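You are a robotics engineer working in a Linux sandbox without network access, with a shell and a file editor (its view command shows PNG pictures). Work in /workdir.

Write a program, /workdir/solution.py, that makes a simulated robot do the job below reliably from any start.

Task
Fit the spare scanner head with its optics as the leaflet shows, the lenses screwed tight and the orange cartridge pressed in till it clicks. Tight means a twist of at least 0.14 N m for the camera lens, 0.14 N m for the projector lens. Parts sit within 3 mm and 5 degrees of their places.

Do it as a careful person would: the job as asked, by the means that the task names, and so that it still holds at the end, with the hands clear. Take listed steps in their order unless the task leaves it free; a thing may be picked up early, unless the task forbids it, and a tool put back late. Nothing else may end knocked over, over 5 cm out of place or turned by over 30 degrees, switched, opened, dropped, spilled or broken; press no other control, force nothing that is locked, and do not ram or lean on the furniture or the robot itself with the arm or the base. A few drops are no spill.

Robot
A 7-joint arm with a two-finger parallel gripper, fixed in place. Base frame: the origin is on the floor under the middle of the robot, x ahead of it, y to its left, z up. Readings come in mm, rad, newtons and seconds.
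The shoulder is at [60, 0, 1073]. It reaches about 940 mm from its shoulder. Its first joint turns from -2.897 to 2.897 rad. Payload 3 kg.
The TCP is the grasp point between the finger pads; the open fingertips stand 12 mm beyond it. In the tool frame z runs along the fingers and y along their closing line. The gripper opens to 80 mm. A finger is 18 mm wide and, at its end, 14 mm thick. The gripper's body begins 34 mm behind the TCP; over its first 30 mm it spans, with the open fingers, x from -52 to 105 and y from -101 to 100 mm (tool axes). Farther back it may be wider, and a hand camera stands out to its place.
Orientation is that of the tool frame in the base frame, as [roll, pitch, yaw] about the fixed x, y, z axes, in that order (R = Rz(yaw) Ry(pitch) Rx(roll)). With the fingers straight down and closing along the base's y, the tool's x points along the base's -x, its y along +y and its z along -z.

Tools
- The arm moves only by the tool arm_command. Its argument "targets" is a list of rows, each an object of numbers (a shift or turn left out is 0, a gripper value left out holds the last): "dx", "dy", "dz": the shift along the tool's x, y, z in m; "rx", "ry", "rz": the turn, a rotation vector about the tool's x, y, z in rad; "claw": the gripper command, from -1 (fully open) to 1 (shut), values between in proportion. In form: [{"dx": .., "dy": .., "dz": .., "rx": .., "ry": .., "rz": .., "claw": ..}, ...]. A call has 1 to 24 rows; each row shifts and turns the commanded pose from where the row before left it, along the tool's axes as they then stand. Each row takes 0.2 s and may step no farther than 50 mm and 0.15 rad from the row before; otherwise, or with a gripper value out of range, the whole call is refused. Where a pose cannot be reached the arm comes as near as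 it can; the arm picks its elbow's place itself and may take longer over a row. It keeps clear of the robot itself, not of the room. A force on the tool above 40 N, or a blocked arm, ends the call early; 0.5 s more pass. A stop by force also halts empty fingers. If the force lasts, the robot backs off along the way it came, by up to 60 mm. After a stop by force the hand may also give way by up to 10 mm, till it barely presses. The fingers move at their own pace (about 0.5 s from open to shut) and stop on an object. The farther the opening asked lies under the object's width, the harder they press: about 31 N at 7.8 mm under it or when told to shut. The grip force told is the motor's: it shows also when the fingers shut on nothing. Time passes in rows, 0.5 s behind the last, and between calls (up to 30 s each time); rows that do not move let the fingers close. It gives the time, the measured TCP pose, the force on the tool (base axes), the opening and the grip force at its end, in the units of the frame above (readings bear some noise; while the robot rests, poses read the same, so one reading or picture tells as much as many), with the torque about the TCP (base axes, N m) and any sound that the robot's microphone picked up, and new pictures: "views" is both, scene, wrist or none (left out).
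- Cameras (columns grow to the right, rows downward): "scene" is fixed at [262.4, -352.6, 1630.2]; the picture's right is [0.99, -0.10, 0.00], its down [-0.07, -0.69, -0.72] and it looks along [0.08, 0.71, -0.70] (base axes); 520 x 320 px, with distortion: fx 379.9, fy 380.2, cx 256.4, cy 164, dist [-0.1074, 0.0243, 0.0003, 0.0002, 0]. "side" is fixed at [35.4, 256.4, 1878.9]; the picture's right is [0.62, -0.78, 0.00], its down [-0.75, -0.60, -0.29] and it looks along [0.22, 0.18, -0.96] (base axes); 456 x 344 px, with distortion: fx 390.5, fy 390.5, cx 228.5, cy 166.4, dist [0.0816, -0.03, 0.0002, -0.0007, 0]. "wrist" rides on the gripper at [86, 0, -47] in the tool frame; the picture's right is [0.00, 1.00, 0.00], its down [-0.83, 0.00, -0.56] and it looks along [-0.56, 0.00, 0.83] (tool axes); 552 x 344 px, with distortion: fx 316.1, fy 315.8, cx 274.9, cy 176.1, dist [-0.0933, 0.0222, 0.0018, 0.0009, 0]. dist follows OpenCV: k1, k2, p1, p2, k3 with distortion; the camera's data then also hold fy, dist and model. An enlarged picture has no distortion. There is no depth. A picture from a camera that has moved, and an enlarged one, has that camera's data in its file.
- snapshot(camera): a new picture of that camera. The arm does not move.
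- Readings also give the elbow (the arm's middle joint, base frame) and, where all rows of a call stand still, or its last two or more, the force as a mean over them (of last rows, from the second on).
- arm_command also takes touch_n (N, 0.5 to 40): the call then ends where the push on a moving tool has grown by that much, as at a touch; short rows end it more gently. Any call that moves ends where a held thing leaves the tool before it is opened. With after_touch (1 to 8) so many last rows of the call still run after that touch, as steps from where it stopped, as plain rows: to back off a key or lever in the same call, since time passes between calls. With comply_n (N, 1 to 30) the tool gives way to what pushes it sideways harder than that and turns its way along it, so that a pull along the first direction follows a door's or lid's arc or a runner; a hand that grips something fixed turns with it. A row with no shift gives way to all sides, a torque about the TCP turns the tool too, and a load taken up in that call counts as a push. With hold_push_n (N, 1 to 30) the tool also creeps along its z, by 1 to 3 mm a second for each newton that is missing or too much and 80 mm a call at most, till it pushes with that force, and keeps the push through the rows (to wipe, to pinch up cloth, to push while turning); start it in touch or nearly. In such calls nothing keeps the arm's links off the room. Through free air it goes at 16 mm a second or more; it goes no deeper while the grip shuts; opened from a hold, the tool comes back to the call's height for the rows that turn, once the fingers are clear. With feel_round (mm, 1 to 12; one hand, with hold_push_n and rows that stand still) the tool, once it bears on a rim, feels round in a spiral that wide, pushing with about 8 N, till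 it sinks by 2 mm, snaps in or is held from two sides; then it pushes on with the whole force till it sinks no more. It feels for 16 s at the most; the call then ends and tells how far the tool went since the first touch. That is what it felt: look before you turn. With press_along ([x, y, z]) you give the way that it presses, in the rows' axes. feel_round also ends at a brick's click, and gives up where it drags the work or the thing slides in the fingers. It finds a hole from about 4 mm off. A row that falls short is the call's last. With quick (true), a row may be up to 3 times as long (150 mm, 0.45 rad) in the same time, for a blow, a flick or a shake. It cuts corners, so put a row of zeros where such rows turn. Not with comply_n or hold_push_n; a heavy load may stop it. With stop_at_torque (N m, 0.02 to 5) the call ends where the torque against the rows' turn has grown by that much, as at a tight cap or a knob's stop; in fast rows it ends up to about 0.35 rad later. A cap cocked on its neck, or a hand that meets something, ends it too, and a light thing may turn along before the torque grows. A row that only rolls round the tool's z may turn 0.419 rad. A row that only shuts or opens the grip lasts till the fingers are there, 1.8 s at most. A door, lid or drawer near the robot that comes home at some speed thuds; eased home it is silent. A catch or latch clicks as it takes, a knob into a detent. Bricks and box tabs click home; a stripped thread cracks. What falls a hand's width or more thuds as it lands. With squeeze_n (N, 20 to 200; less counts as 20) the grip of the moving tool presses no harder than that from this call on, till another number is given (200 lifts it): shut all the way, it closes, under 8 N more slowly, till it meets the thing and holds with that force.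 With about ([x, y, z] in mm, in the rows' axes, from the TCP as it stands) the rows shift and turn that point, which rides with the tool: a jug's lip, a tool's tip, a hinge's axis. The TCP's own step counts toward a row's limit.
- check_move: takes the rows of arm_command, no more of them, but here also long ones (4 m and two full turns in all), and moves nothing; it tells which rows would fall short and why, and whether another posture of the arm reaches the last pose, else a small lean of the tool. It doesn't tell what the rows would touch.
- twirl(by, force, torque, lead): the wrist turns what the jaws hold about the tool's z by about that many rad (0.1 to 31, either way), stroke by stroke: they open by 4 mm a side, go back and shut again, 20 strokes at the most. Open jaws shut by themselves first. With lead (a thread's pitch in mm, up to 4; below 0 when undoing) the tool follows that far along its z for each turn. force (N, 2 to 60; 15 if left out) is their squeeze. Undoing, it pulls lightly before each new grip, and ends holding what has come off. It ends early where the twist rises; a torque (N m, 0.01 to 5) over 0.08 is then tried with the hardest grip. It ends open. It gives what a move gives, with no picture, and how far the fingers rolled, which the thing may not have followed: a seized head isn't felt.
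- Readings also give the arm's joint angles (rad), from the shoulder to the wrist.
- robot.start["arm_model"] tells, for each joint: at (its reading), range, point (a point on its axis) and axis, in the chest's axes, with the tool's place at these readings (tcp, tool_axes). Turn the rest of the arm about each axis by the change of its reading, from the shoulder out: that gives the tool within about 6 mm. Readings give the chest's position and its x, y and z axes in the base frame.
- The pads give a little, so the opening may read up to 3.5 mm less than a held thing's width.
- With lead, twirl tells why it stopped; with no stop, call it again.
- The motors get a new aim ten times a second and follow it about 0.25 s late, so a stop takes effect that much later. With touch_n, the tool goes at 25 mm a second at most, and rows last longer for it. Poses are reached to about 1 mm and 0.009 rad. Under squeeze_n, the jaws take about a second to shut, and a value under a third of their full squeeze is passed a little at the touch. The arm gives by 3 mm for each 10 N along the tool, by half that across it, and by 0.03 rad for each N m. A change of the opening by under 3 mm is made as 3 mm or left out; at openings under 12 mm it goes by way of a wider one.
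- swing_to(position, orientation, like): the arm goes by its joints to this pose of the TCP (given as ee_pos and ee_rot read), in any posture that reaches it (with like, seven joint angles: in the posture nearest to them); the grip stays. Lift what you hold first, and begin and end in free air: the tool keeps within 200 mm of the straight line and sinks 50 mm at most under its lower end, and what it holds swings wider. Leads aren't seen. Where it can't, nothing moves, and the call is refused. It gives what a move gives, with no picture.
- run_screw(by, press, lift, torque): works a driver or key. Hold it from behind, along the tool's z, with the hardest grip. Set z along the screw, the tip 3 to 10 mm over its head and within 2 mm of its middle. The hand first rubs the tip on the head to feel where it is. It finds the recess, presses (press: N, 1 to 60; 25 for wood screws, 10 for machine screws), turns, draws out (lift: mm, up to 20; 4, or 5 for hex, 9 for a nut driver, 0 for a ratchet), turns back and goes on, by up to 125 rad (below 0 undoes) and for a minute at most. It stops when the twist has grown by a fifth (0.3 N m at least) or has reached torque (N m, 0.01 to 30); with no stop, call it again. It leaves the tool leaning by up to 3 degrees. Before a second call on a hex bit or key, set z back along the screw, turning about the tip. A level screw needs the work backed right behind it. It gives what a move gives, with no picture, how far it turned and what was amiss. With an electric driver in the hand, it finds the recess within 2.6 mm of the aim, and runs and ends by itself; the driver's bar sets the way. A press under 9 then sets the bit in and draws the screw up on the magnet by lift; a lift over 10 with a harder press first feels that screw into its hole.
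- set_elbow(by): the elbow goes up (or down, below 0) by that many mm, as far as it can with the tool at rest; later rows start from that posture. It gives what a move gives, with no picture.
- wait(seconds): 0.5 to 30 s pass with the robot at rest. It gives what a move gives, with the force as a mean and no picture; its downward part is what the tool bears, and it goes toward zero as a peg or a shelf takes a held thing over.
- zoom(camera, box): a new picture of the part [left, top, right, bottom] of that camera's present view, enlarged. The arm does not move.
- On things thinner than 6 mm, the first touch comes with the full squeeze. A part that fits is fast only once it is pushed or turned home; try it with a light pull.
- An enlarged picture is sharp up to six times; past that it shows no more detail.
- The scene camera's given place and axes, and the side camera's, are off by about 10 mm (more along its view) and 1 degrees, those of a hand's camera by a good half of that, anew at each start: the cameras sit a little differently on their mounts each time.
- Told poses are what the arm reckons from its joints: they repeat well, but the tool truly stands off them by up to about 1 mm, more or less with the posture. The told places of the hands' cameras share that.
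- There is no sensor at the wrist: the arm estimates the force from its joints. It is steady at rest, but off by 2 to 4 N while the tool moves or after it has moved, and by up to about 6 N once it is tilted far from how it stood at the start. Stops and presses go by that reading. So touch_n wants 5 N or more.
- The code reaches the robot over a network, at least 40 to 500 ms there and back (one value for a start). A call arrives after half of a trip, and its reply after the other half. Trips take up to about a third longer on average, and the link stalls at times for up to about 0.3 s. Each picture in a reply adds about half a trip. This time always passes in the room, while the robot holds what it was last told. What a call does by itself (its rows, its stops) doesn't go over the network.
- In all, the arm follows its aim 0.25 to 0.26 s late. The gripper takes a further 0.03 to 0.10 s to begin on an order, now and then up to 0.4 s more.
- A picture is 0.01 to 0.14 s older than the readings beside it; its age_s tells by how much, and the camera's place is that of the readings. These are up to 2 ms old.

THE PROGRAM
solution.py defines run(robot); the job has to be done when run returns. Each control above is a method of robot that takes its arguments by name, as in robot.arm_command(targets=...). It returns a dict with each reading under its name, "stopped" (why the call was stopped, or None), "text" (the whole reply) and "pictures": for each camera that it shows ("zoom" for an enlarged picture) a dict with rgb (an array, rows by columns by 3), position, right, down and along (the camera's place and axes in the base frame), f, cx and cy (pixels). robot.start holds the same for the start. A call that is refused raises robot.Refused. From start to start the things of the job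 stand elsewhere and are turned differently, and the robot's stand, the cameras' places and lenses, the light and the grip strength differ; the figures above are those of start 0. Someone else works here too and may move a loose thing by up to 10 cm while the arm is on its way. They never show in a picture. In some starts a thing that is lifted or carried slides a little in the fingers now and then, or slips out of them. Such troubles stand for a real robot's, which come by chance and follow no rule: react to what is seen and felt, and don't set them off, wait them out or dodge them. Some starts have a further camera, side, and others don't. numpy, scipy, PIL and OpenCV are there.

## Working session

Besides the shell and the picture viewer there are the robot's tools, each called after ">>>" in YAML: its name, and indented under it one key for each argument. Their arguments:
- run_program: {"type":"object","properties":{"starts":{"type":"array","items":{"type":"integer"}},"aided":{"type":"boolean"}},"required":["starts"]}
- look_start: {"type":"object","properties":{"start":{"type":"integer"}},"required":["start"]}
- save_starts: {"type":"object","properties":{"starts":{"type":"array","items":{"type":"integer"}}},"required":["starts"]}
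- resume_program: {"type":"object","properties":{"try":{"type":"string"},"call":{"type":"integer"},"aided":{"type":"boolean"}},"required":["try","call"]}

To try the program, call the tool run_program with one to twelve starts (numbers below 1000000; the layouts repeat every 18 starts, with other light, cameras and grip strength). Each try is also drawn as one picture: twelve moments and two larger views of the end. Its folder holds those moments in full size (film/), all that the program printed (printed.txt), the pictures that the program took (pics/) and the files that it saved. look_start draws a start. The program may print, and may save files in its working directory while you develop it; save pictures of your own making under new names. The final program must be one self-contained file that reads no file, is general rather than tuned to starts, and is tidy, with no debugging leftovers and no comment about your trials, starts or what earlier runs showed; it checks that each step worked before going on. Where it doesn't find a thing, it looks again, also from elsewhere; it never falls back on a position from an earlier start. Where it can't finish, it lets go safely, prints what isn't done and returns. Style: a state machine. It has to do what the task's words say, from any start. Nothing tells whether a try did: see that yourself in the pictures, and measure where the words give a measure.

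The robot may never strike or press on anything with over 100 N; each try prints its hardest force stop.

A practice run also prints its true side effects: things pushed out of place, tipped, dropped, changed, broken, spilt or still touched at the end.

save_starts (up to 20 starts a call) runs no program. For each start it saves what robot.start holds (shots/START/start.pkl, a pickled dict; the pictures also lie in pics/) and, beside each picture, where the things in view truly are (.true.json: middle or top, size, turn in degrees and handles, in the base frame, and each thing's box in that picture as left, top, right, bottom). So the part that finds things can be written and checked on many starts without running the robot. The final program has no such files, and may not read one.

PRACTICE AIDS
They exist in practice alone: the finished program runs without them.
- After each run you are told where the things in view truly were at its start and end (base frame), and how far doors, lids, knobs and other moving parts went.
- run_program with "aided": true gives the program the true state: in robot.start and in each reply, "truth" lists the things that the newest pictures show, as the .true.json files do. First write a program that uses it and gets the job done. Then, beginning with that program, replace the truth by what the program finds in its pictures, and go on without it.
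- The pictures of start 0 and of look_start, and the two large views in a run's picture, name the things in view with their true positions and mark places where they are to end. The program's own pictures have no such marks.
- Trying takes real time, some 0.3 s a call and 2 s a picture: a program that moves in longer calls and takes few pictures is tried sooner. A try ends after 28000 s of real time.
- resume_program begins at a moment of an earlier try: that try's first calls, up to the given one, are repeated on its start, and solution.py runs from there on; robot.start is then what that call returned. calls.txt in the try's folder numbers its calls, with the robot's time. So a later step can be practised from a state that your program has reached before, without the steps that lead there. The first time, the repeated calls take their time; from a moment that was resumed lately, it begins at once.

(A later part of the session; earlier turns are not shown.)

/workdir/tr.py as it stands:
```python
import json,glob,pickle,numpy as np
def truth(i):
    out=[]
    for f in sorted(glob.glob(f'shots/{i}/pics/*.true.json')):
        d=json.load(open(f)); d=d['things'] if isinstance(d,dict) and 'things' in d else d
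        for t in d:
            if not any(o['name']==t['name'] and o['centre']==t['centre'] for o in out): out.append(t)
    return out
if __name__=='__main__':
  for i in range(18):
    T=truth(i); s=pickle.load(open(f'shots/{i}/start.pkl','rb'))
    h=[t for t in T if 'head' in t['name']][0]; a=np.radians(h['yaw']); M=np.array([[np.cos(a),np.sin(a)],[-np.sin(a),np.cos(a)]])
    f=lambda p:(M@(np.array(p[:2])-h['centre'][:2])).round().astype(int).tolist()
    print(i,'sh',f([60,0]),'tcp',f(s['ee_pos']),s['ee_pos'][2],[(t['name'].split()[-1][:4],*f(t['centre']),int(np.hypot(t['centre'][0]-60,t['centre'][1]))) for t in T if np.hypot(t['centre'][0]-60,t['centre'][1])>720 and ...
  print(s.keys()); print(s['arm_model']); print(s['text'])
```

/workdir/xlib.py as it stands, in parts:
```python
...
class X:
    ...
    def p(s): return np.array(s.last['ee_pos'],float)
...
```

```bash
mkdir -p /workdir/src && cd /workdir/src && cat > a_base.py <<'E'
"""Fit the spare scanner head: filters, lenses, guard, hoods and drying cartridge.

Lengths are in mm and angles in rad. Places are kept in the bench frame: its origin is on
the table under the middle of the head, x points to the wall, y to the left and z up.
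A tool pose is [x, y, z, yaw, pitch, roll]; with all angles zero the fingers point down and
the hand camera is on the robot's side, and a positive pitch raises that camera.
"""
from dataclasses import dataclass
from functools import cached_property
from itertools import combinations, product

import cv2
import numpy as np
from numpy.linalg import inv, norm
from scipy.ndimage import gaussian_filter1d, map_coordinates
from scipy.optimize import least_squares
from scipy.spatial.transform import Rotation


class Trouble(Exception):
    """The job cannot go on."""


# ---------------------------------------------------------------- geometry

UP = np.array([0, 0, 1., 0, 0, 0])


def frame(position=(0, 0, 0), turn=(0, 0, 0)):
    matrix = np.eye(4)
    matrix[:3, :3] = Rotation.from_rotvec(turn).as_matrix()
    matrix[:3, 3] = position
    return matrix


def apply(matrix, points):
    return np.asarray(points, float) @ matrix[:3, :3].T + matrix[:3, 3]


def nudged(matrix, change):
    """The frame shifted by change[:3] and turned about its own origin by change[3:6]."""
    result = frame(matrix[:3, 3] + change[:3], change[3:6])
    result[:3, :3] = result[:3, :3] @ matrix[:3, :3]
    return result


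def tool_frame(pose):
    matrix = frame(pose[:3])
    matrix[:3, :3] = Rotation.from_euler("ZYX", [pose[3], np.pi + pose[4], pose[5]]).as_matrix()
    return matrix


def tool_pose(matrix, near_yaw):
    yaw, pitch, roll = Rotation.from_matrix(np.diag([-1., 1, -1]) @ matrix[:3, :3]).as_euler("ZYX")
    return np.r_[matrix[:3, 3], near_yaw + wrap(-yaw - near_yaw), pitch, roll]


def wrap(angle):
    return (angle + np.pi) % (2 * np.pi) - np.pi


def heading(vector):
    return np.arctan2(vector[1], vector[0])


def between(start, goal, step, turn):
    """Evenly spaced poses after start, up to goal."""
    change = goal - start
    count = max(1, int(np.ceil(max(norm(change[:3]) / step, norm(change[3:]) / turn))))
    return [start + change * (k + 1) / count for k in range(count)]


@dataclass
class Solid:
    """A box or, with two half sizes (radius and half height), a cylinder."""
    place: np.ndarray
    half: tuple

    def distance(self, points):
        local = np.abs((points - self.place[:3, 3]) @ self.place[:3, :3])
        if len(self.half) == 2:
            local = np.stack([np.hypot(local[..., 0], local[..., 1]), local[..., 2]], -1)
        outside = local - self.half
        return norm(np.maximum(outside, 0), axis=-1) + np.minimum(outside.max(-1), 0)

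    def skin(self, spacing=12):
        """Points spread over the surface."""
        half = self.half if len(self.half) == 3 else (self.half[0], *self.half)
        grid = np.array(list(product(*(np.linspace(-h, h, int(2 * h / spacing) + 2) for h in half))))
        points = grid[np.isclose(np.abs(grid), half).any(1)]
        if len(self.half) == 2:
            points[:, :2] /= np.maximum(norm(points[:, :2], axis=1, keepdims=True) / half[0], 1)
        return apply(self.place, points)


def box(x, y, z):
    spans = np.array([x, y, z], float)
    return Solid(frame(spans.mean(1)), tuple(np.ptp(spans, axis=1) / 2))


# ---------------------------------------------------------------- the things of the job

@dataclass(frozen=True)
class Round:
    """A cone, a hole through one, or a flat disc, about the z axis of a part."""
    low: float
    low_radius: float
    high: float
    high_radius: float
    hole: bool = False
    offset: float = 0.


@dataclass(frozen=True)
class Kind:
    name: str
    colour: str
    outline: tuple      # what is looked for, with heights from the middle of the part
    radius: float
    height: float
    width: float = 0.   # between the pads
    tips: float = 0.    # height of the fingertips over the underside, in the grip
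    seat: float = 0.    # height of the underside once the part is set in
    entry: float = 0.   # how far above that it can catch on a rim


GLASS = (Round(25, 15, 25, 15),)
FILTER = Kind("filter", "blue", (Round(-9, 12.5, 9, 12.5),), 12.5, 18, 25, 10, 55, 8)
CAMERA = Kind("camera lens", "dark", GLASS, 23, 50, 38, 31.5, 58, 5)
PROJECTOR = Kind("projector lens", "dark", GLASS, 23, 50, 38, 31.5, 58, 5)
HOOD = Kind("hood", "dark", (Round(-14, 23.5, 14, 27),), 27, 28, 53, 14, 85, 20)
CARTRIDGE = Kind("cartridge", "orange", (Round(-19, 10, 7, 10), Round(7, 12, 19, 12)),
                 12, 38, 24, 26, 55, 12)
GUARD = Kind("guard", "yellow", tuple(Round(-12, radius, -4, radius, radius < 25, offset)
                                      for offset in (-90, 0, 90) for radius in (24, 29.5)),
             29.5, 24, 12, 15, 55, 50)
GUARD_RING = Kind("guard ring", "yellow", GUARD.outline[2:4], 29.5, 24)
MOUNT = Kind("mount", "bright", (Round(0, 17, 0, 17), Round(0, 13, 0, 13, True)), 17, 0)
LENSES = (CAMERA, PROJECTOR)

USUAL_TABLE_HEIGHT = 740
TABLE_HALF = (200, 545)
MOUNT_PITCH, MOUNT_HEIGHT = 90, 62
MOUNTS_Y, PORT_Y, TAB_OFFSET = (115, 25, -65), -130, 45
THREAD_TURNS, THREAD_DEPTH = 3, 3
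FURNITURE = (
    box((-45, 45), (-160, 160), (0, 55)),                               # head
    *(Solid(frame((0, y, 59)), (17, 4)) for y in MOUNTS_Y),
    Solid(frame((0, PORT_Y, 61)), (16, 6)),
    box((85, 200), (-223, 223), (0, 70)),                               # shelf
    Solid(frame((148, 0, 215), (0, 0.34, 0)), (10, 211, 160)),          # leaflet
    box((200, 600), (-900, 900), (0, 900)),                             # wall
)


@dataclass(eq=False)
class Part:
    kind: Kind
    place: np.ndarray   # origin in its middle, z along its axis
    support: float = 1.

    @property
    def middle(self):
        return self.place[:3, 3]

    @property
    def axis(self):
        return self.place[:3, 2]

    @property
    def upright(self):
        return self.axis[2] > 0.9

    def solids(self):
        if self.kind is GUARD:
            return [Solid(self.place @ frame((0, 0, -8)), (30, 120, 4)),
                    Solid(self.place, (6, 56, 12))]
        return [Solid(self.place, (self.kind.radius, self.kind.height / 2))]


def standing(kind, x, y, floor=0., yaw=0.):
    return Part(kind, frame((x, y, floor + kind.height / 2), (0, 0, yaw)))


def lying(kind, x, y, yaw):
    """The part on its side, its top end toward yaw."""
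    return Part(kind, frame((x, y, kind.radius - 1), (0, 0, yaw)) @ frame(turn=(0, 1.49, 0)))
E
cat > b_vision.py <<'E'


# ---------------------------------------------------------------- vision

class View:
    """A picture, balanced to the white of the room, and its camera's frame."""

    def __init__(self, picture, camera, cover=()):
        self.camera = camera
        self.focal = np.array([picture["f"], picture.get("fy", picture["f"])])
        self.centre = np.array([picture["cx"], picture["cy"]])
        self.dist = np.array(picture.get("dist", np.zeros(5)), float)
        rgb = picture["rgb"].astype(np.float32) + 1
        pixels = rgb.reshape(-1, 3)[::7]
        grey = pixels[pixels.min(1) > 0.72 * pixels.max(1)]
        white = np.median(grey[grey[:, 1] >= np.percentile(grey[:, 1], 60)], axis=0)
        self.rgb = rgb / white
        self.free = np.zeros(rgb.shape[:2], np.uint8)
        self.free[2:-2, 2:-2] = 1
        for points in cover:
            cv2.fillConvexPoly(self.free, cv2.convexHull(self.project(points).astype(np.int32)), 0)

    @property
    def eye(self):
        return self.camera[:3, 3]

    def project(self, points):
        local = (points - self.eye) @ self.camera[:3, :3]
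        flat = np.clip(local[..., :2] / np.maximum(local[..., 2:], 1), -2, 2)
        square = (flat * flat).sum(-1, keepdims=True)
        k1, k2, p1, p2, k3 = self.dist
        skew = np.array([p2, p1])
        gain = 1 + square * (k1 + square * (k2 + square * k3)) + 2 * (flat @ skew)[..., None]
        return (flat * gain + square * skew) * self.focal + self.centre

    def on_plane(self, pixels, height):
        """Where the rays through these pixels meet a level plane."""
        flat = (np.reshape(pixels, (-1, 1, 2)) - self.centre) / self.focal
        flat = cv2.undistortPoints(flat, np.eye(3), self.dist)[:, 0]
        rays = np.c_[flat, np.ones(len(flat))] @ self.camera[:3, :3].T
        return self.eye + rays * ((height - self.eye[2]) / np.minimum(rays[:, 2:], -0.01))

    @cached_property
    def shades(self):
        """For each colour, an image that is high on things of that colour."""
        red, green, blue = cv2.split(self.rgb)
        light = (red + green + blue) / 3
        return {"blue": blue - (red + green) / 2, "yellow": (red + green) / 2 - blue,
                "orange": red - (green + blue) / 2, "bright": light, "dark": -light}

    @cached_property
    def slopes(self):
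        smooth = {name: cv2.GaussianBlur(shade, (0, 0), 1.2) for name, shade in self.shades.items()}
        return {name: np.stack(np.gradient(shade)[::-1], -1) for name, shade in smooth.items()}

    @cached_property
    def masks(self):
        red, green, blue = cv2.split(cv2.GaussianBlur(self.rgb, (0, 0), 1))
        warm = (blue < 0.55 * red) & (red > 0.2)
        return {"blue": (blue > 1.5 * np.maximum(red, green)) & (blue > 0.3),
                "yellow": warm & (green > 0.68 * red), "orange": warm & (green <= 0.68 * red),
                "green": (green > 1.15 * red) & (blue > 1.05 * red) & (green > 0.95 * blue),
                "bright": green > 0.45, "dark": green < 0.45}

    def read(self, image, pixels):
        """The image at the nearest pixels."""
        columns, rows = np.moveaxis(np.rint(pixels).astype(int), -1, 0)
        return image[np.clip(rows, 0, len(image) - 1), np.clip(columns, 0, image.shape[1] - 1)]

    def edges(self, colour, pixels, normals, span):
        """Along each normal: how far off the colour ends, and how sharply."""
        steps = np.arange(-span - 2, span + 2.1, 0.5)
        spots = pixels[:, None] + steps[:, None] * normals[:, None]
        values = map_coordinates(self.shades[colour], [spots[..., 1], spots[..., 0]],
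                                 order=1, mode="nearest")
        fall = -2 * gaussian_filter1d(values, 1.4, axis=1, order=1)
        peak = (fall[:, 1:-1] >= fall[:, :-2]) & (fall[:, 1:-1] > fall[:, 2:])
        best = (peak * fall[:, 1:-1] * np.exp(-(steps[1:-1] / span) ** 2)).argmax(1)
        rows = np.arange(len(pixels))
        before, top, after = (fall[rows, best + k] for k in range(3))
        shift = np.clip((after - before) / (2 * (2 * top - before - after) + 1e-9), -1, 1)
        return steps[best + 1] + shift / 2, top * peak[rows, best]


ANGLES = np.linspace(0, 2 * np.pi, 40, endpoint=False)
CIRCLE = np.stack([np.cos(ANGLES), np.sin(ANGLES), 0 * ANGLES], 1)
TANGENTS = np.cross([0, 0, 1], CIRCLE)
FAINTEST_EDGE = 0.025


def round_outline(piece, eye):
    """Points and tangents on the silhouette of a Round, and its two end circles."""
    low = CIRCLE * piece.low_radius + [0, piece.offset, piece.low]
    high = CIRCLE * piece.high_radius + [0, piece.offset, piece.high]
    if piece.low == piece.high:
        return high, TANGENTS, high
    facing = (np.cross(TANGENTS, high - low) * (eye - low)).sum(1)
    front = (facing > 0) != piece.hole
    on_low, on_high = front != (eye[2] < piece.low), front != (eye[2] > piece.high)
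    points, tangents = [low[on_low], high[on_high]], [TANGENTS[on_low], TANGENTS[on_high]]
    if not piece.hole:
        count = int(abs(piece.high - piece.low) / 3)
        for k in np.flatnonzero(front != np.roll(front, 1)):
            share = facing[k] / (facing[k] - facing[k - 1])
            start, end = (ring[k] + share * (ring[k - 1] - ring[k]) for ring in (low, high))
            points.append(np.linspace(start, end, count + 2)[1:-1])
            tangents.append(np.tile((end - start) / norm(end - start), (count, 1)))
    return np.vstack(points), np.vstack(tangents), np.vstack([low, high])


def outline(view, part):
    """The part's outline in this view: its own points, their pixels and outward normals."""
    eye = apply(inv(part.place), view.eye)
    pieces = [round_outline(piece, eye) for piece in part.kind.outline]
    hulls = [cv2.convexHull(view.project(apply(part.place, ends)).astype(np.float32))
             for _, _, ends in pieces]
    found = []
    for piece, (points, tangents, _), hull in zip(part.kind.outline, pieces, hulls):
        pixels = view.project(apply(part.place, points))
        along = view.project(apply(part.place, points + 0.1 * tangents)) - pixels
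        normals = along[:, ::-1] * [1, -1] / (norm(along, axis=1, keepdims=True) + 1e-9)
        outward = ((pixels - hull.mean((0, 1))) * normals).sum(1) > 0
        normals[outward == piece.hole] *= -1
        shown = np.ones(len(points), bool)
        if part.kind is CARTRIDGE:
            other = hulls[hull is hulls[0]]
            shown = np.array([cv2.pointPolygonTest(other, tuple(p), True) < -1 for p in pixels])
        elif part.kind.colour == "yellow" and not piece.hole:
            shown = np.abs(points[:, 0]) > 14
        found.append((points[shown], pixels[shown], normals[shown]))
    return [np.vstack(column) for column in zip(*found)]


def best_shift(view, colour, pixels, normals, reach):
    """The shift in the picture at which an outline lies best on edges, and its score."""
    shifts = np.array(list(product(range(-reach, reach + 1), repeat=2)))
    spots = pixels + shifts[:, None]
    fall = -(view.read(view.slopes[colour], spots) * normals).sum(-1) * view.read(view.free, spots)
    scores = np.tanh(fall / (2 * FAINTEST_EDGE)).mean(1)
    return shifts[scores.argmax()], scores.max()


def slid(view, part, reach):
    """The part moved on its level to where its outline matches best within reach pixels."""
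    _, pixels, normals = outline(view, part)
    shift, score = best_shift(view, part.kind.colour, pixels, normals, reach)
    place = part.place.copy()
    place[:3, 3] = view.on_plane(view.project(part.middle) + shift, part.middle[2])[0]
    return Part(part.kind, place, score)


def sightings(view, part, span):
    """The edges found near the outline: the part's points, the edge pixels, their normals."""
    points, pixels, normals = outline(view, part)
    offsets, strength = view.edges(part.kind.colour, pixels, normals, span)
    good = (strength > FAINTEST_EDGE) & (view.read(view.free, pixels) > 0)
    return points[good], (pixels + offsets[:, None] * normals)[good], normals[good]


def fitted(view, part, freedom):
    """The part laid on the edges; freedom is the spread allowed to its shift and turn."""
    spread = np.r_[freedom, 0.4]
    change = np.zeros(7)

    def misses(values):
        pixels = view.project(apply(nudged(part.place, values * spread), points))
        return ((pixels - found) * normals).sum(1) + values[6] * spread[6]

    for span in (5, 3, 2):
        points, found, normals = sightings(view, Part(part.kind, nudged(part.place, change * spread)), span)
        for _ in range(3):
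            miss = misses(change)
            slope = np.stack([misses(change + step) - miss for step in np.eye(7) * 1e-3], 1) * 1e3
            weighted = slope.T / (1 + (miss / (0.3 * span)) ** 2)
            change -= np.linalg.solve(weighted @ slope + np.eye(7), weighted @ miss + change)
    result = Part(part.kind, nudged(part.place, change * spread))
    pixels = outline(view, result)[1]
    tolerance = 0.7 + 0.4 * view.focal[0] / norm(result.middle - view.eye)
    in_view = max(view.read(view.free, pixels).sum(), 0.5 * len(pixels))
    result.support = (np.abs(misses(change)) < tolerance).sum() / in_view
    return result


ON_TABLE = (20, 20, 0, 0, 0, 0.3)


def candidates(view, kind, allowed, floor=0., on_side=False):
    """Things of this kind in the view, the clearest first, at places that allowed() accepts."""
    height, width = view.free.shape
    grid = np.array(list(product(range(6, width, 12), range(6, height, 12))))
    reach = 31 if kind in (HOOD, GUARD_RING, MOUNT) else 9
    near = cv2.dilate(view.masks[kind.colour] * view.free, np.ones((reach, reach), np.uint8))
    grid = grid[view.read(near, grid) > 0]
    if not len(grid):
        return []
    level = np.mean([piece.high for piece in kind.outline]) + kind.height / 2
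    spots = view.on_plane(grid, floor + (kind.radius if on_side else level))
    guesses = []
    for x, y, _ in spots[allowed(spots)]:
        shapes = ([lying(kind, x, y, yaw) for yaw in np.arange(12) * np.pi / 6] if on_side
                  else [standing(kind, x, y, floor)])
        guesses += [slid(view, shape, 7) for shape in shapes]
    tried, found = [], []
    for guess in sorted(guesses, key=lambda part: -part.support):
        if guess.support > 0.3 and not any(
                norm(guess.middle - other.middle) < 10 and guess.axis @ other.axis > 0.5
                for other in tried):
            tried.append(guess)
            found.append(fitted(view, slid(view, guess, 3), ON_TABLE))
    return distinct([part for part in found if part.support > 0.6])


def distinct(parts):
    """The best supported of those parts that claim the same place."""
    kept = []
    for part in sorted(parts, key=lambda part: -part.support):
        if all(norm((part.middle - other.middle)[:2]) > 0.7 * (part.kind.radius + other.kind.radius)
               for other in kept):
            kept.append(part)
    return kept


def row_of_three(rings):
    """The middle and the heading of three rings in a row at the mounts' pitch, or None."""
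    for first, last in combinations([ring.middle for ring in rings], 2):
        middle = (first + last) / 2
        if (abs(norm(last - first) / (2 * MOUNT_PITCH) - 1) < 0.08
                and any(norm(ring.middle - middle) < 6 for ring in rings)):
            return middle, heading(last - first)
    return None


def lens_kind(view, lens):
    """Tell the silver lens from the black ones by the barrel round the glass."""
    barrel = view.project(apply(lens.place, CIRCLE * 18.5 + [0, 0, 22]))
    return PROJECTOR if np.median(view.read(view.shades["bright"], barrel)) > 0.45 else CAMERA


def green_blocks(view):
    """Middle and long-axis heading of each green patch that has the size of the head."""
    mask = cv2.morphologyEx(view.masks["green"].astype(np.uint8), cv2.MORPH_OPEN, np.ones((3, 3)))
    for contour in cv2.findContours(mask, cv2.RETR_EXTERNAL, cv2.CHAIN_APPROX_NONE)[0]:
        points = view.on_plane(contour, USUAL_TABLE_HEIGHT + 35)[:, :2].astype(np.float32)
        middle, (length, width), angle = cv2.minAreaRect(points)
        if length < width:
            length, width, angle = width, length, angle + 90
        if 250 < length < 450 and 70 < width < 190 and 300 < norm(middle) < 900:
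            yield abs(length - 335), np.array(middle), np.radians(angle)
E
cd .. && cat > tv1.py <<'E'
import sys,pickle,time,warnings
exec(open('src/a_base.py').read()); exec(open('src/b_vision.py').read())
from tr import truth
def cam(p):
    T=np.eye(4); T[:3,:3]=np.array([p['right'],p['down'],p['along']]).T; T[:3,3]=p['position']; return T
for i in range(18):
    s=pickle.load(open(f'shots/{i}/start.pkl','rb')); T=truth(i)
    h=[(t['centre'],t['yaw']) for t in T if 'head' in t['name']]
    print(i,h,{n:[(round(e),m.round().tolist(),round(np.degrees(a))) for e,m,a in green_blocks(View(p,cam(p)))] for n,p in s['pictures'].items()})
E
python3 tv1.py
```

```text
0 [] {'scene': [(6, [356.0, 383.0], 136)], 'wrist': [(23, [381.0, 393.0], 135)], 'side': [(17, [379.0, 391.0], 135)]}
1 [([600.0, -35.0, 773.0], -90.0)] {'scene': [(50, [599.0, -66.0], 89)], 'wrist': [(5, [604.0, -53.0], 90)], 'side': []}
2 [] {'scene': [(49, [499.0, 456.0], 135)], 'wrist': [], 'side': [(16, [496.0, 501.0], 135)]}
3 [([550.0, -35.0, 773.0], -90.0)] {'scene': [(11, [550.0, -48.0], 90)], 'wrist': [(44, [549.0, -58.0], 90)], 'side': [(16, [569.0, -29.0], 90)]}
4 [([343.0, 435.0, 773.0], -45.0)] {'scene': [(8, [342.0, 459.0], 134)], 'wrist': [(2, [338.0, 430.0], 135)], 'side': [(13, [349.0, 437.0], 135)]}
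5 [([555.0, 435.0, 773.0], -45.0)] {'scene': [(1, [565.0, 447.0], 135)], 'wrist': [(7, [559.0, 427.0], 135)], 'side': [(16, [547.0, 434.0], 134)]}
6 [] {'scene': [(15, [571.0, 460.0], 134)], 'wrist': [], 'side': [(19, [591.0, 473.0], 135)]}
7 [([414.0, 435.0, 773.0], -45.0)] {'scene': [(4, [411.0, 453.0], 134)], 'wrist': [(8, [423.0, 429.0], 135)], 'side': [(23, [428.0, 435.0], 135)]}
8 [] {'scene': [(5, [532.0, 437.0], 135)], 'wrist': [(34, [549.0, 456.0], 136)], 'side': [(15, [526.0, 472.0], 135)]}
9 [] {'scene': [(15, [475.0, 462.0], 135)], 'wrist': [(70, [423.0, 498.0], 135)], 'side': [(12, [462.0, 464.0], 135)]}
10 [] {'scene': [(3, [536.0, 459.0], 134)], 'wrist': [(31, [532.0, 461.0], 136)], 'side': [(16, [568.0, 418.0], 135)]}
11 [([449.0, 470.0, 773.0], -45.0)] {'scene': [(3, [447.0, 468.0], 135)], 'wrist': [(28, [456.0, 465.0], 135)], 'side': [(22, [447.0, 466.0], 134)]}
12 [([484.0, 435.0, 773.0], -45.0)] {'scene': [(14, [491.0, 433.0], 136)], 'wrist': [(14, [494.0, 438.0], 135)], 'side': [(18, [476.0, 429.0], 135)]}
13 [([520.0, 400.0, 773.0], -45.0)] {'scene': [(51, [568.0, 422.0], 138)], 'wrist': [(1, [536.0, 394.0], 135)], 'side': []}
14 [([555.0, 435.0, 773.0], -45.0)] {'scene': [(13, [554.0, 413.0], 136)], 'wrist': [(1, [559.0, 430.0], 136)], 'side': [(20, [556.0, 425.0], 135)]}
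15 [([550.0, -135.0, 773.0], -90.0)] {'scene': [(4, [527.0, -137.0], 91)], 'wrist': [(1, [550.0, -132.0], 89)], 'side': [(20, [564.0, -131.0], 94)]}
16 [([364.0, -414.0, 773.0], -135.0)] {'scene': [(12, [380.0, -426.0], 45)], 'wrist': [(1, [371.0, -411.0], 44)], 'side': [(15, [352.0, -427.0], 45)]}
17 [([600.0, 65.0, 773.0], -90.0)] {'scene': [(20, [585.0, 78.0], 90)], 'wrist': [(11, [592.0, 69.0], 90)], 'side': [(66, [602.0, 52.0], 90)]}
```

```bash
cd /workdir && cat >> src/b_vision.py <<'E'


def distance_to(solids, points):
    return np.min([solid.distance(points) for solid in solids], axis=0)


def in_sight(view, points, solids):
    """Which of the points no solid hides from the camera."""
    rays = np.linspace(points, np.broadcast_to(view.eye, np.shape(points)), 30)
    return distance_to(solids, rays).min(0) > 2


def parts_in(view, kinds, fixtures):
    """The loose parts of these kinds that the view shows on the table."""
    def open_table(points):
        return (np.abs(points[:, :2]) < TABLE_HALF).all(1) & in_sight(view, points, fixtures)

    found = []
    for kind in kinds:
        if kind is GUARD:
            row = row_of_three(candidates(view, GUARD_RING, open_table))
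            if row:
                guard = standing(GUARD, *row[0][:2], yaw=row[1] % np.pi - np.pi / 2)
                found.append(fitted(view, guard, ON_TABLE))
        elif kind in LENSES:
            if kind is CAMERA or CAMERA not in kinds:
                found += [Part(lens_kind(view, lens), lens.place, lens.support + 0.3)
                          for lens in candidates(view, kind, open_table)]
        else:
            found += candidates(view, kind, open_table)
            if kind is CARTRIDGE:
                found += candidates(view, kind, open_table, on_side=True)
    return distinct([part for part in found if distance_to(fixtures, part.middle) > 8])
E
cat > tv2.py <<'E'
import sys,pickle,time,warnings
exec(open('src/a_base.py').read()); exec(open('src/b_vision.py').read())
from tr import truth
np.set_printoptions(precision=2,suppress=True,linewidth=200)
def cam(p):
    T=np.eye(4); T[:3,:3]=np.array([p['right'],p['down'],p['along']]).T; T[:3,3]=p['position']; return T
def draw(view,parts,rgb,s=2):
    im=cv2.resize(rgb,None,fx=s,fy=s,interpolation=cv2.INTER_CUBIC)
    for p in parts:
        for q in outline(view,p)[1]: cv2.circle(im,tuple(((q+.5)*s-.5).round().astype(int).tolist()),1,(255,0,0),-1)
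        cv2.putText(im,f'{p.kind.name[:4]} {p.support:.2f}',tuple((view.project(p.middle)*s+[10,-20]).astype(int).tolist()),0,.5,(0,255,0),1)
    return im
ims=[]
for i in map(int,sys.argv[1:]):
    s=pickle.load(open(f'shots/{i}/start.pkl','rb')); T=truth(i)
    B=[b for n,p in s['pictures'].items() for b in green_blocks(View(p,cam(p)))]
    m=np.median([b[1] for b in B],0); a=np.median([b[2] for b in B])-np.pi/2
    h=[t for t in T if 'head' in t['name']]
    if h: m=h[0]['centre'][:2]
    F=frame((*m,740),(0,0,a)); p=s['pictures']['wrist']; v=View(p,inv(F)@cam(p))
    t=time.time(); P=parts_in(v,(FILTER,CAMERA,PROJECTOR,GUARD,HOOD,CARTRIDGE),FURNITURE); 
    print(i,round(time.time()-t,1))
    for q in P:
        c=apply(F,q.middle); t=min(T,key=lambda t:norm(c-t['centre'])); print('   ',q.kind.name,round(q.support,2),t['name'],c-t['centre'])
    ims.append(draw(v,P,p['rgb']))
while len(ims)%2: ims.append(ims[0]*0)
im=np.vstack([np.hstack(ims[k:k+2]) for k in range(0,len(ims),2)]); cv2.imwrite('v/a.png',cv2.resize(im,None,fx=.7,fy=.7,interpolation=cv2.INTER_AREA)[...,::-1])
E
python3 tv2.py 0 1 2 3 4 5
```

```text
0 1.1
    projector lens 1.3 projector lens [ 3.3  -4.15  0.  ]
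    projector lens 1.02 camera lens [ 6.62 -5.43  0.  ]
    projector lens 1.02 camera lens [ 6.7  -3.89  0.  ]
    filter 1.0 blue filter [ 4.09 -2.11  0.  ]
    filter 0.96 blue filter [ 4.35 -3.38  0.  ]
    filter 0.96 blue filter [ 4.22 -3.08  0.  ]
    guard 0.72 yellow lens guard [ 3.69 -2.11  0.  ]
    hood 0.65 lens hood [-20.78   8.67   0.  ]
1 1.4
    projector lens 1.3 projector lens [ 2.92 -6.54  0.  ]
    projector lens 1.05 camera lens [ 5.43 -3.87  0.  ]
    camera lens 1.05 camera lens [ 4.95 -3.99  0.  ]
    filter 1.0 blue filter [ 4.88 -7.39  0.  ]
    projector lens 1.0 lens hood [ 2.43 13.05 11.  ]
    cartridge 1.0 drying cartridge [  2.33 -11.88   0.  ]
    filter 0.96 blue filter [ 4.58 -6.48  0.  ]
    filter 0.94 blue filter [ 4.44 -7.38  0.  ]
    guard 0.77 yellow lens guard [ 3.08 -8.51  0.  ]
    cartridge 0.61 drying cartridge [  5.29 -31.37   0.  ]
2 1.0
    hood 1.0 lens hood [-4.1   3.01  0.  ]
    hood 1.0 lens hood [-5.23  1.63  0.  ]
    hood 1.0 lens hood [-3.96  1.91  0.  ]
    cartridge 0.97 drying cartridge [-6.01  3.43  0.  ]
    guard 0.9 yellow lens guard [-1.55  2.1   0.  ]
3 1.3
    hood 1.0 lens hood [ 1.09 -0.05  0.  ]
    hood 1.0 lens hood [ 0.86 -2.66  0.  ]
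    hood 1.0 lens hood [-0.6  -1.79  0.  ]
    cartridge 1.0 drying cartridge [-0.79 -2.18  0.  ]
4 1.1
    projector lens 1.08 drying cartridge [-73.66  26.98  14.  ]
    projector lens 1.02 camera lens [ 1.77 -1.93  0.  ]
    projector lens 1.0 blue filter [-18.58   3.19  16.  ]
    hood 1.0 lens hood [-16.25   6.76   0.  ]
    cartridge 1.0 drying cartridge [-10.67   6.62   0.  ]
    filter 0.98 blue filter [-0.31 -4.15  0.  ]
    projector lens 0.98 blue filter [-21.98  -5.63  16.  ]
    hood 0.97 lens hood [-17.62  10.15   0.  ]
    projector lens 0.92 camera lens [-0.52  0.16  0.  ]
    guard 0.69 yellow lens guard [-2.7   2.46  0.  ]
5 1.2
    projector lens 1.3 projector lens [-3.46  2.41  0.  ]
    filter 1.0 blue filter [-5.93 -0.18  0.  ]
    hood 1.0 lens hood [  3.26 -12.86   0.  ]
    hood 1.0 lens hood [ 3.37 -8.02  0.  ]
    cartridge 1.0 drying cartridge [-1.27 -9.54  0.  ]
    filter 0.96 blue filter [-3.69  3.43  0.  ]
    hood 0.67 lens hood [ 7.02 -9.06  0.  ]
    guard 0.64 yellow lens guard [-3.18 -3.89  0.  ]
```

View /workdir/v/a.png

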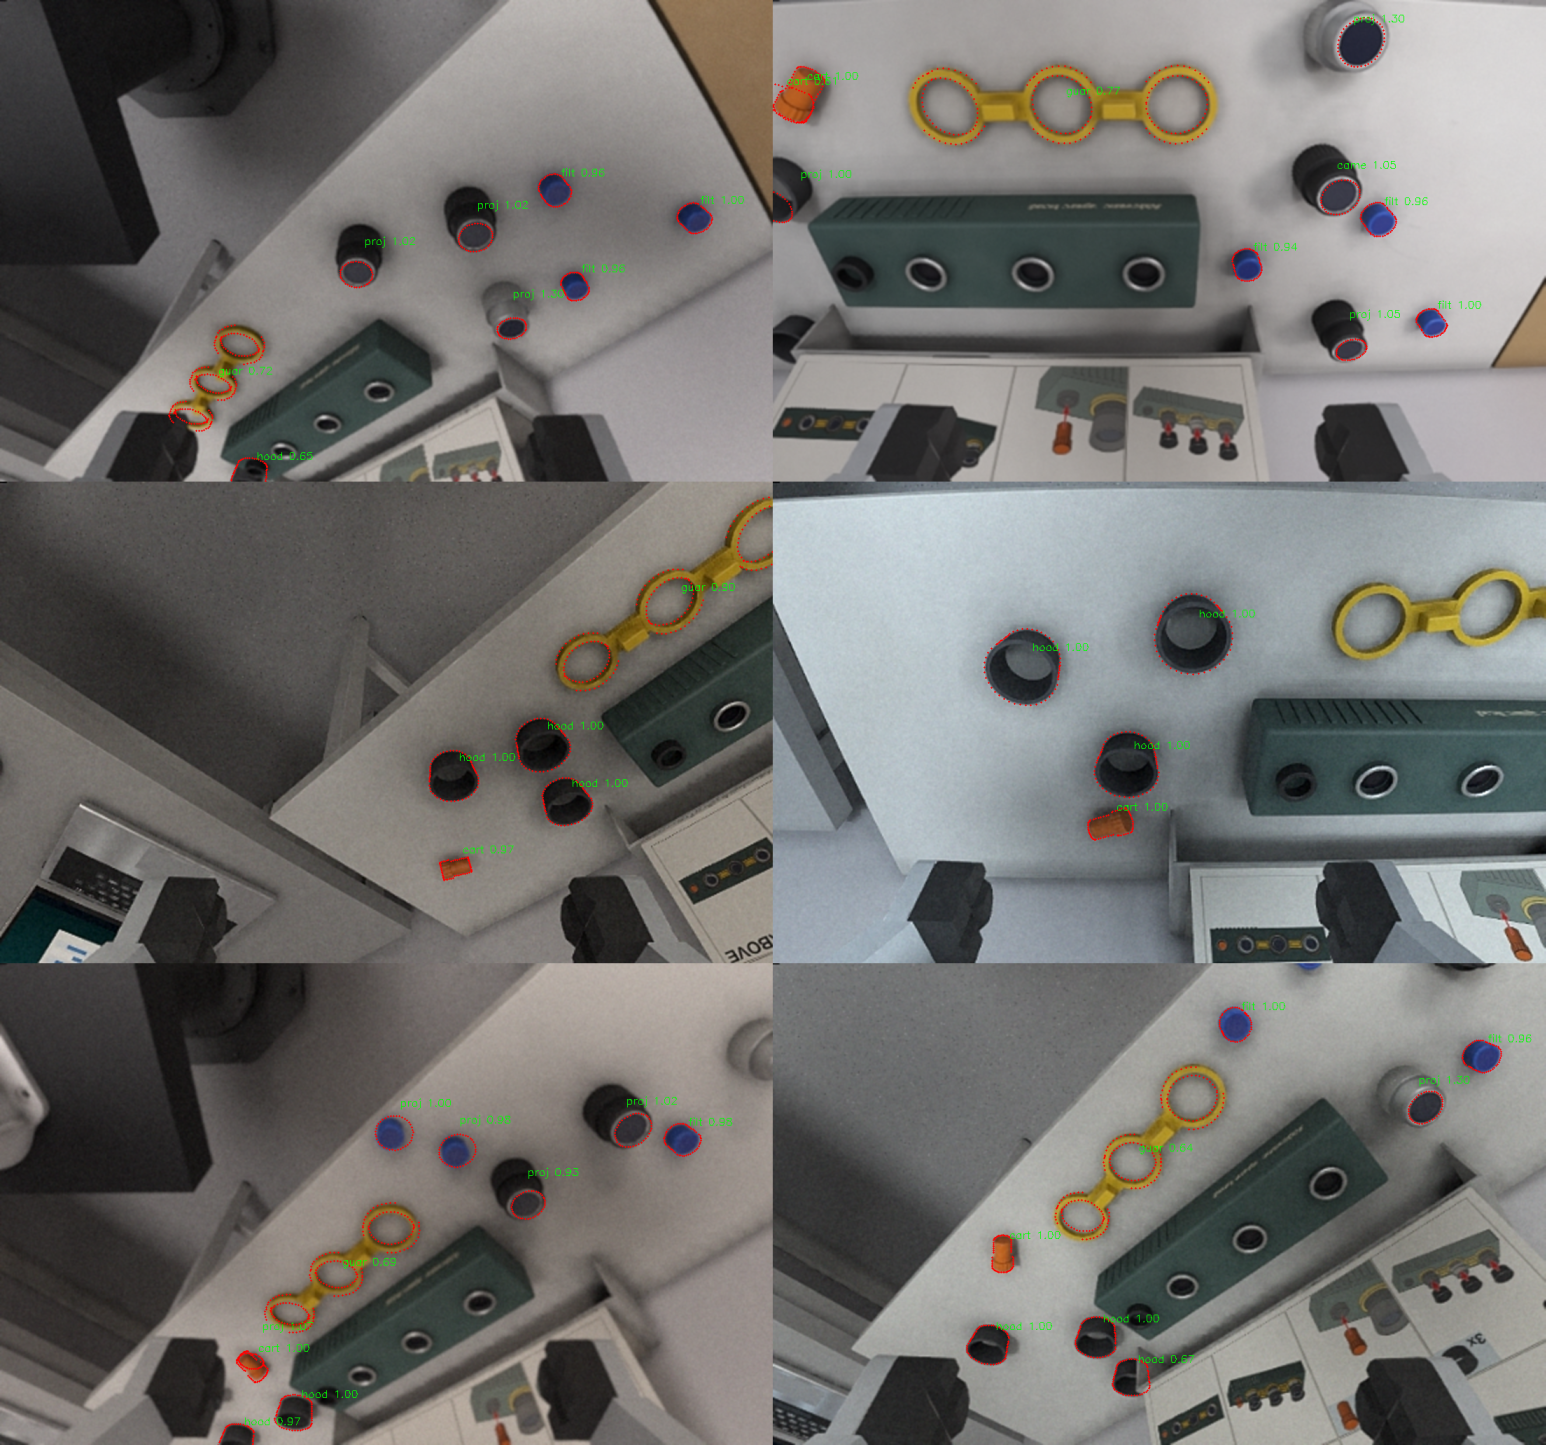

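```bash
cd /workdir && python3 - <<'E'
import re
p='src/a_base.py'; s=open(p).read()
s=s.replace('''GLASS = (Round(25, 15, 25, 15),)
''','')
s=s.replace('''CAMERA = Kind("camera lens", "dark", GLASS, 23, 50, 38, 31.5, 58, 5)
PROJECTOR = Kind("projector lens", "dark", GLASS, 23, 50, 38, 31.5, 58, 5)''','''CAMERA = Kind("camera lens", "dark", (Round(-25, 23, 5, 23), Round(5, 19, 25, 19),
                                      Round(25, 16.4, 25, 16.4, True)), 23, 50, 38, 31.5, 58, 5)
PROJECTOR = Kind("projector lens", "dark", (Round(25, 15, 25, 15),), 23, 50, 38, 31.5, 58, 5)''')
open(p,'w').write(s)
p='src/b_vision.py'; s=open(p).read()
s=s.replace('''        if part.kind is CARTRIDGE:
            other = hulls[hull is hulls[0]]
            shown = np.array([cv2.pointPolygonTest(other, tuple(p), True) < -1 for p in pixels])
''','''        if part.kind in (CARTRIDGE, CAMERA) and not piece.hole:
            other = hulls[hull is hulls[0]]
            shown = np.array([cv2.pointPolygonTest(other, tuple(p), True) < -1 for p in pixels])
''')
a=s.index('def lens_kind'); b=s.index('def green_blocks')
s=s[:a]+s[b:]
s=s.replace('''    return distinct([part for part in found if part.support > 0.6])
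''','''    return distinct([part for part in found if part.support > 0.65 and has_its_colour(view, part)])


def has_its_colour(view, part):
    def on_circle(image, radius, height):
        return view.read(image, view.project(apply(part.place, CIRCLE * radius + [0, 0, height])))

    light = view.shades["bright"]
    if part.kind is PROJECTOR:
        glass, barrel = on_circle(light, 10, 25), on_circle(light, 20, 20)
        return (np.percentile(glass, 80) < 0.7 * np.percentile(barrel, 20)
                and abs(np.median(on_circle(view.shades["blue"], 10, 25)) - 0.07) < 0.14)
    radius, height = {HOOD: (25, 14), CAMERA: (18, 15), GUARD_RING: (27, -4),
                      MOUNT: (15, 0)}.get(part.kind, (5, 0))
    return on_circle(view.masks[part.kind.colour], radius, height).mean() > 0.6
''')
s=s.replace('''        elif kind in LENSES:
            if kind is CAMERA or CAMERA not in kinds:
                found += [Part(lens_kind(view, lens), lens.place, lens.support + 0.3)
                          for lens in candidates(view, kind, open_table)]
''','')
s=s.replace("reach = 31 if kind in (HOOD, GUARD_RING, MOUNT) else 9","reach = 31 if kind in (HOOD, GUARD_RING, MOUNT, CAMERA) else 9")
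open(p,'w').write(s)
E
python3 tv2.py 0 1 4 6 7 8 9 10 11 12 13 14 15 16 17 | awk '{printf "%s\n",$0}' | cut -c1-90 | paste - - ; python3 tv2.py 0 4 9 10 >/dev/null
```

```text
0 1.6	    filter 1.0 blue filter [ 4.09 -2.11  0.  ]
    projector lens 1.0 projector lens [ 3.3  -4.15  0.  ]	    filter 0.96 blue filter [ 4.35 -3.38  0.  ]
    filter 0.96 blue filter [ 4.22 -3.08  0.  ]	    camera lens 0.94 camera lens [ 3.37 -4.44  0.  ]
    camera lens 0.88 camera lens [ 3.67 -3.92  0.  ]	1 2.1
    filter 1.0 blue filter [ 4.88 -7.39  0.  ]	    projector lens 1.0 projector lens [ 2.92 -6.54  0.  ]
    hood 1.0 lens hood [  3.26 -12.76   0.  ]	    cartridge 1.0 drying cartridge [  2.33 -11.88   0.  ]
    camera lens 0.96 camera lens [ 3.14 -6.6   0.  ]	    filter 0.96 blue filter [ 4.58 -6.48  0.  ]
    filter 0.94 blue filter [ 4.44 -7.38  0.  ]	    camera lens 0.82 camera lens [ 4.97 -7.18  0.  ]
    guard 0.77 yellow lens guard [ 3.08 -8.51  0.  ]	4 1.6
    cartridge 1.0 drying cartridge [-10.67   6.62   0.  ]	    filter 0.98 blue filter [-0.31 -4.15  0.  ]
    hood 0.97 lens hood [-17.62  10.15   0.  ]	    filter 0.92 blue filter [0.8  0.34 0.  ]
    camera lens 0.91 camera lens [ 0.59 -4.37  0.  ]	    filter 0.9 blue filter [-0.33 -0.63  0.  ]
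    camera lens 0.86 camera lens [-0.82 -2.65  0.  ]	6 1.4
    filter 1.0 blue filter [-7.25 -0.4   0.  ]	    filter 1.0 blue filter [-6.03 -1.8   0.  ]
    filter 0.98 blue filter [-5.56 -2.52  0.  ]	    camera lens 0.9 camera lens [-6.53 -4.8   0.  ]
    camera lens 0.88 camera lens [-7.69 -3.4   0.  ]	    guard 0.79 yellow lens guard [-6.25  2.4   0.  ]
7 2.4	    filter 1.0 blue filter [0.35 5.79 0.  ]
    hood 1.0 lens hood [ 8.36 -5.08  0.  ]	    hood 1.0 lens hood [ 4.47 -7.37  0.  ]
    cartridge 1.0 drying cartridge [-1.02 -2.03  0.  ]	    camera lens 0.96 camera lens [-1.79  4.72  0.  ]
    filter 0.96 blue filter [-1.71  2.34  0.  ]	    hood 0.95 lens hood [ 2.53 -5.97  0.  ]
8 1.6	    filter 1.0 blue filter [15.73  1.86  0.  ]
    filter 1.0 blue filter [12.17 -0.86  0.  ]	    hood 1.0 lens hood [ 25.93 -17.07   0.  ]
    filter 0.98 blue filter [13.89  0.67  0.  ]	    hood 0.97 lens hood [ 30.84 -21.99   0.  ]
    camera lens 0.96 camera lens [10.41  1.72  0.  ]	    camera lens 0.95 camera lens [12.41 -4.07  0.  ]
    cartridge 0.92 drying cartridge [ 28.56 -25.05   0.  ]	9 1.2
    filter 1.0 blue filter [ 2.49 -2.76  0.  ]	    filter 1.0 blue filter [1.17 0.45 0.  ]
    filter 1.0 blue filter [ 1.09 -0.77  0.  ]	    camera lens 0.93 camera lens [ 1.09 -1.29  0.  ]
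    hood 0.79 lens hood [ 5.53 -5.8   0.  ]	    guard 0.79 yellow lens guard [ 5.45 -3.62  0.  ]
    camera lens 0.72 camera lens [ 3.07 -0.74  0.  ]	10 1.4
    filter 1.0 blue filter [-4.7   5.99  0.  ]	    filter 1.0 blue filter [-4.31  6.6   0.  ]
    filter 1.0 blue filter [-2.68  6.22  0.  ]	    projector lens 1.0 projector lens [-5.17  6.39  0.  ]
    camera lens 0.81 camera lens [-2.52  5.76  0.  ]	    camera lens 0.8 camera lens [-4.41  5.44  0.  ]
11 1.5	    filter 1.0 blue filter [1.72 1.33 0.  ]
    filter 1.0 blue filter [0.92 2.24 0.  ]	    projector lens 1.0 projector lens [0.49 2.53 0.  ]
    camera lens 0.99 camera lens [-1.46  3.24  0.  ]	    filter 0.95 blue filter [ 3.39 -0.69  0.  ]
    camera lens 0.88 camera lens [1.2  0.27 0.  ]	12 1.2
    hood 1.0 lens hood [11.47  4.51  0.  ]	    hood 1.0 lens hood [6.83 2.42 0.  ]
    cartridge 0.98 drying cartridge [3.77 5.35 0.  ]	    guard 0.73 yellow lens guard [5.71 6.2  0.  ]
13 1.8	    cartridge 0.97 drying cartridge [11.44 -0.97  0.  ]
    filter 0.93 blue filter [15.88 -4.11  0.  ]	    guard 0.91 yellow lens guard [15.35 -1.81  0.  ]
14 1.3	    hood 1.0 lens hood [10.92 -4.2   0.  ]
    hood 1.0 lens hood [ 6.01 -5.99  0.  ]	    hood 1.0 lens hood [ 8.84 -7.74  0.  ]
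    cartridge 0.96 drying cartridge [ 3.31 -3.94  0.  ]	    guard 0.74 yellow lens guard [ 3.51 -5.55  0.  ]
15 1.8	    filter 1.0 blue filter [1.98 8.82 0.  ]
    filter 1.0 blue filter [0.31 7.71 0.  ]	    filter 1.0 blue filter [ 1.01 10.22  0.  ]
    projector lens 1.0 projector lens [3.91 7.6  0.  ]	    hood 1.0 lens hood [-3.43  4.09  0.  ]
    hood 1.0 lens hood [-3.13  5.24  0.  ]	    hood 1.0 lens hood [-3.93  4.75  0.  ]
    cartridge 1.0 drying cartridge [-3.57  4.57  0.  ]	    camera lens 0.99 camera lens [-0.88  6.47  0.  ]
    camera lens 0.96 camera lens [1.17 6.14 0.  ]	16 1.7
    filter 1.0 blue filter [ 6.04 -3.96  0.  ]	    hood 1.0 lens hood [-0.38  3.22  0.  ]
    hood 0.97 lens hood [0.69 1.08 0.  ]	    filter 0.94 blue filter [ 5.34 -2.57  0.  ]
    filter 0.94 blue filter [ 6.18 -3.47  0.  ]	    cartridge 0.88 drying cartridge [ 0.04 -0.61  0.  ]
17 2.0	    filter 1.0 blue filter [-2.15  0.25  0.  ]
    filter 0.98 blue filter [-4.8  -0.41  0.  ]	    cartridge 0.97 drying cartridge [-5.18 13.32  0.  ]
    camera lens 0.8 camera lens [-7.67 -4.84  0.  ]	    guard 0.66 yellow lens guard [-1.34  5.58  0.  ]
```

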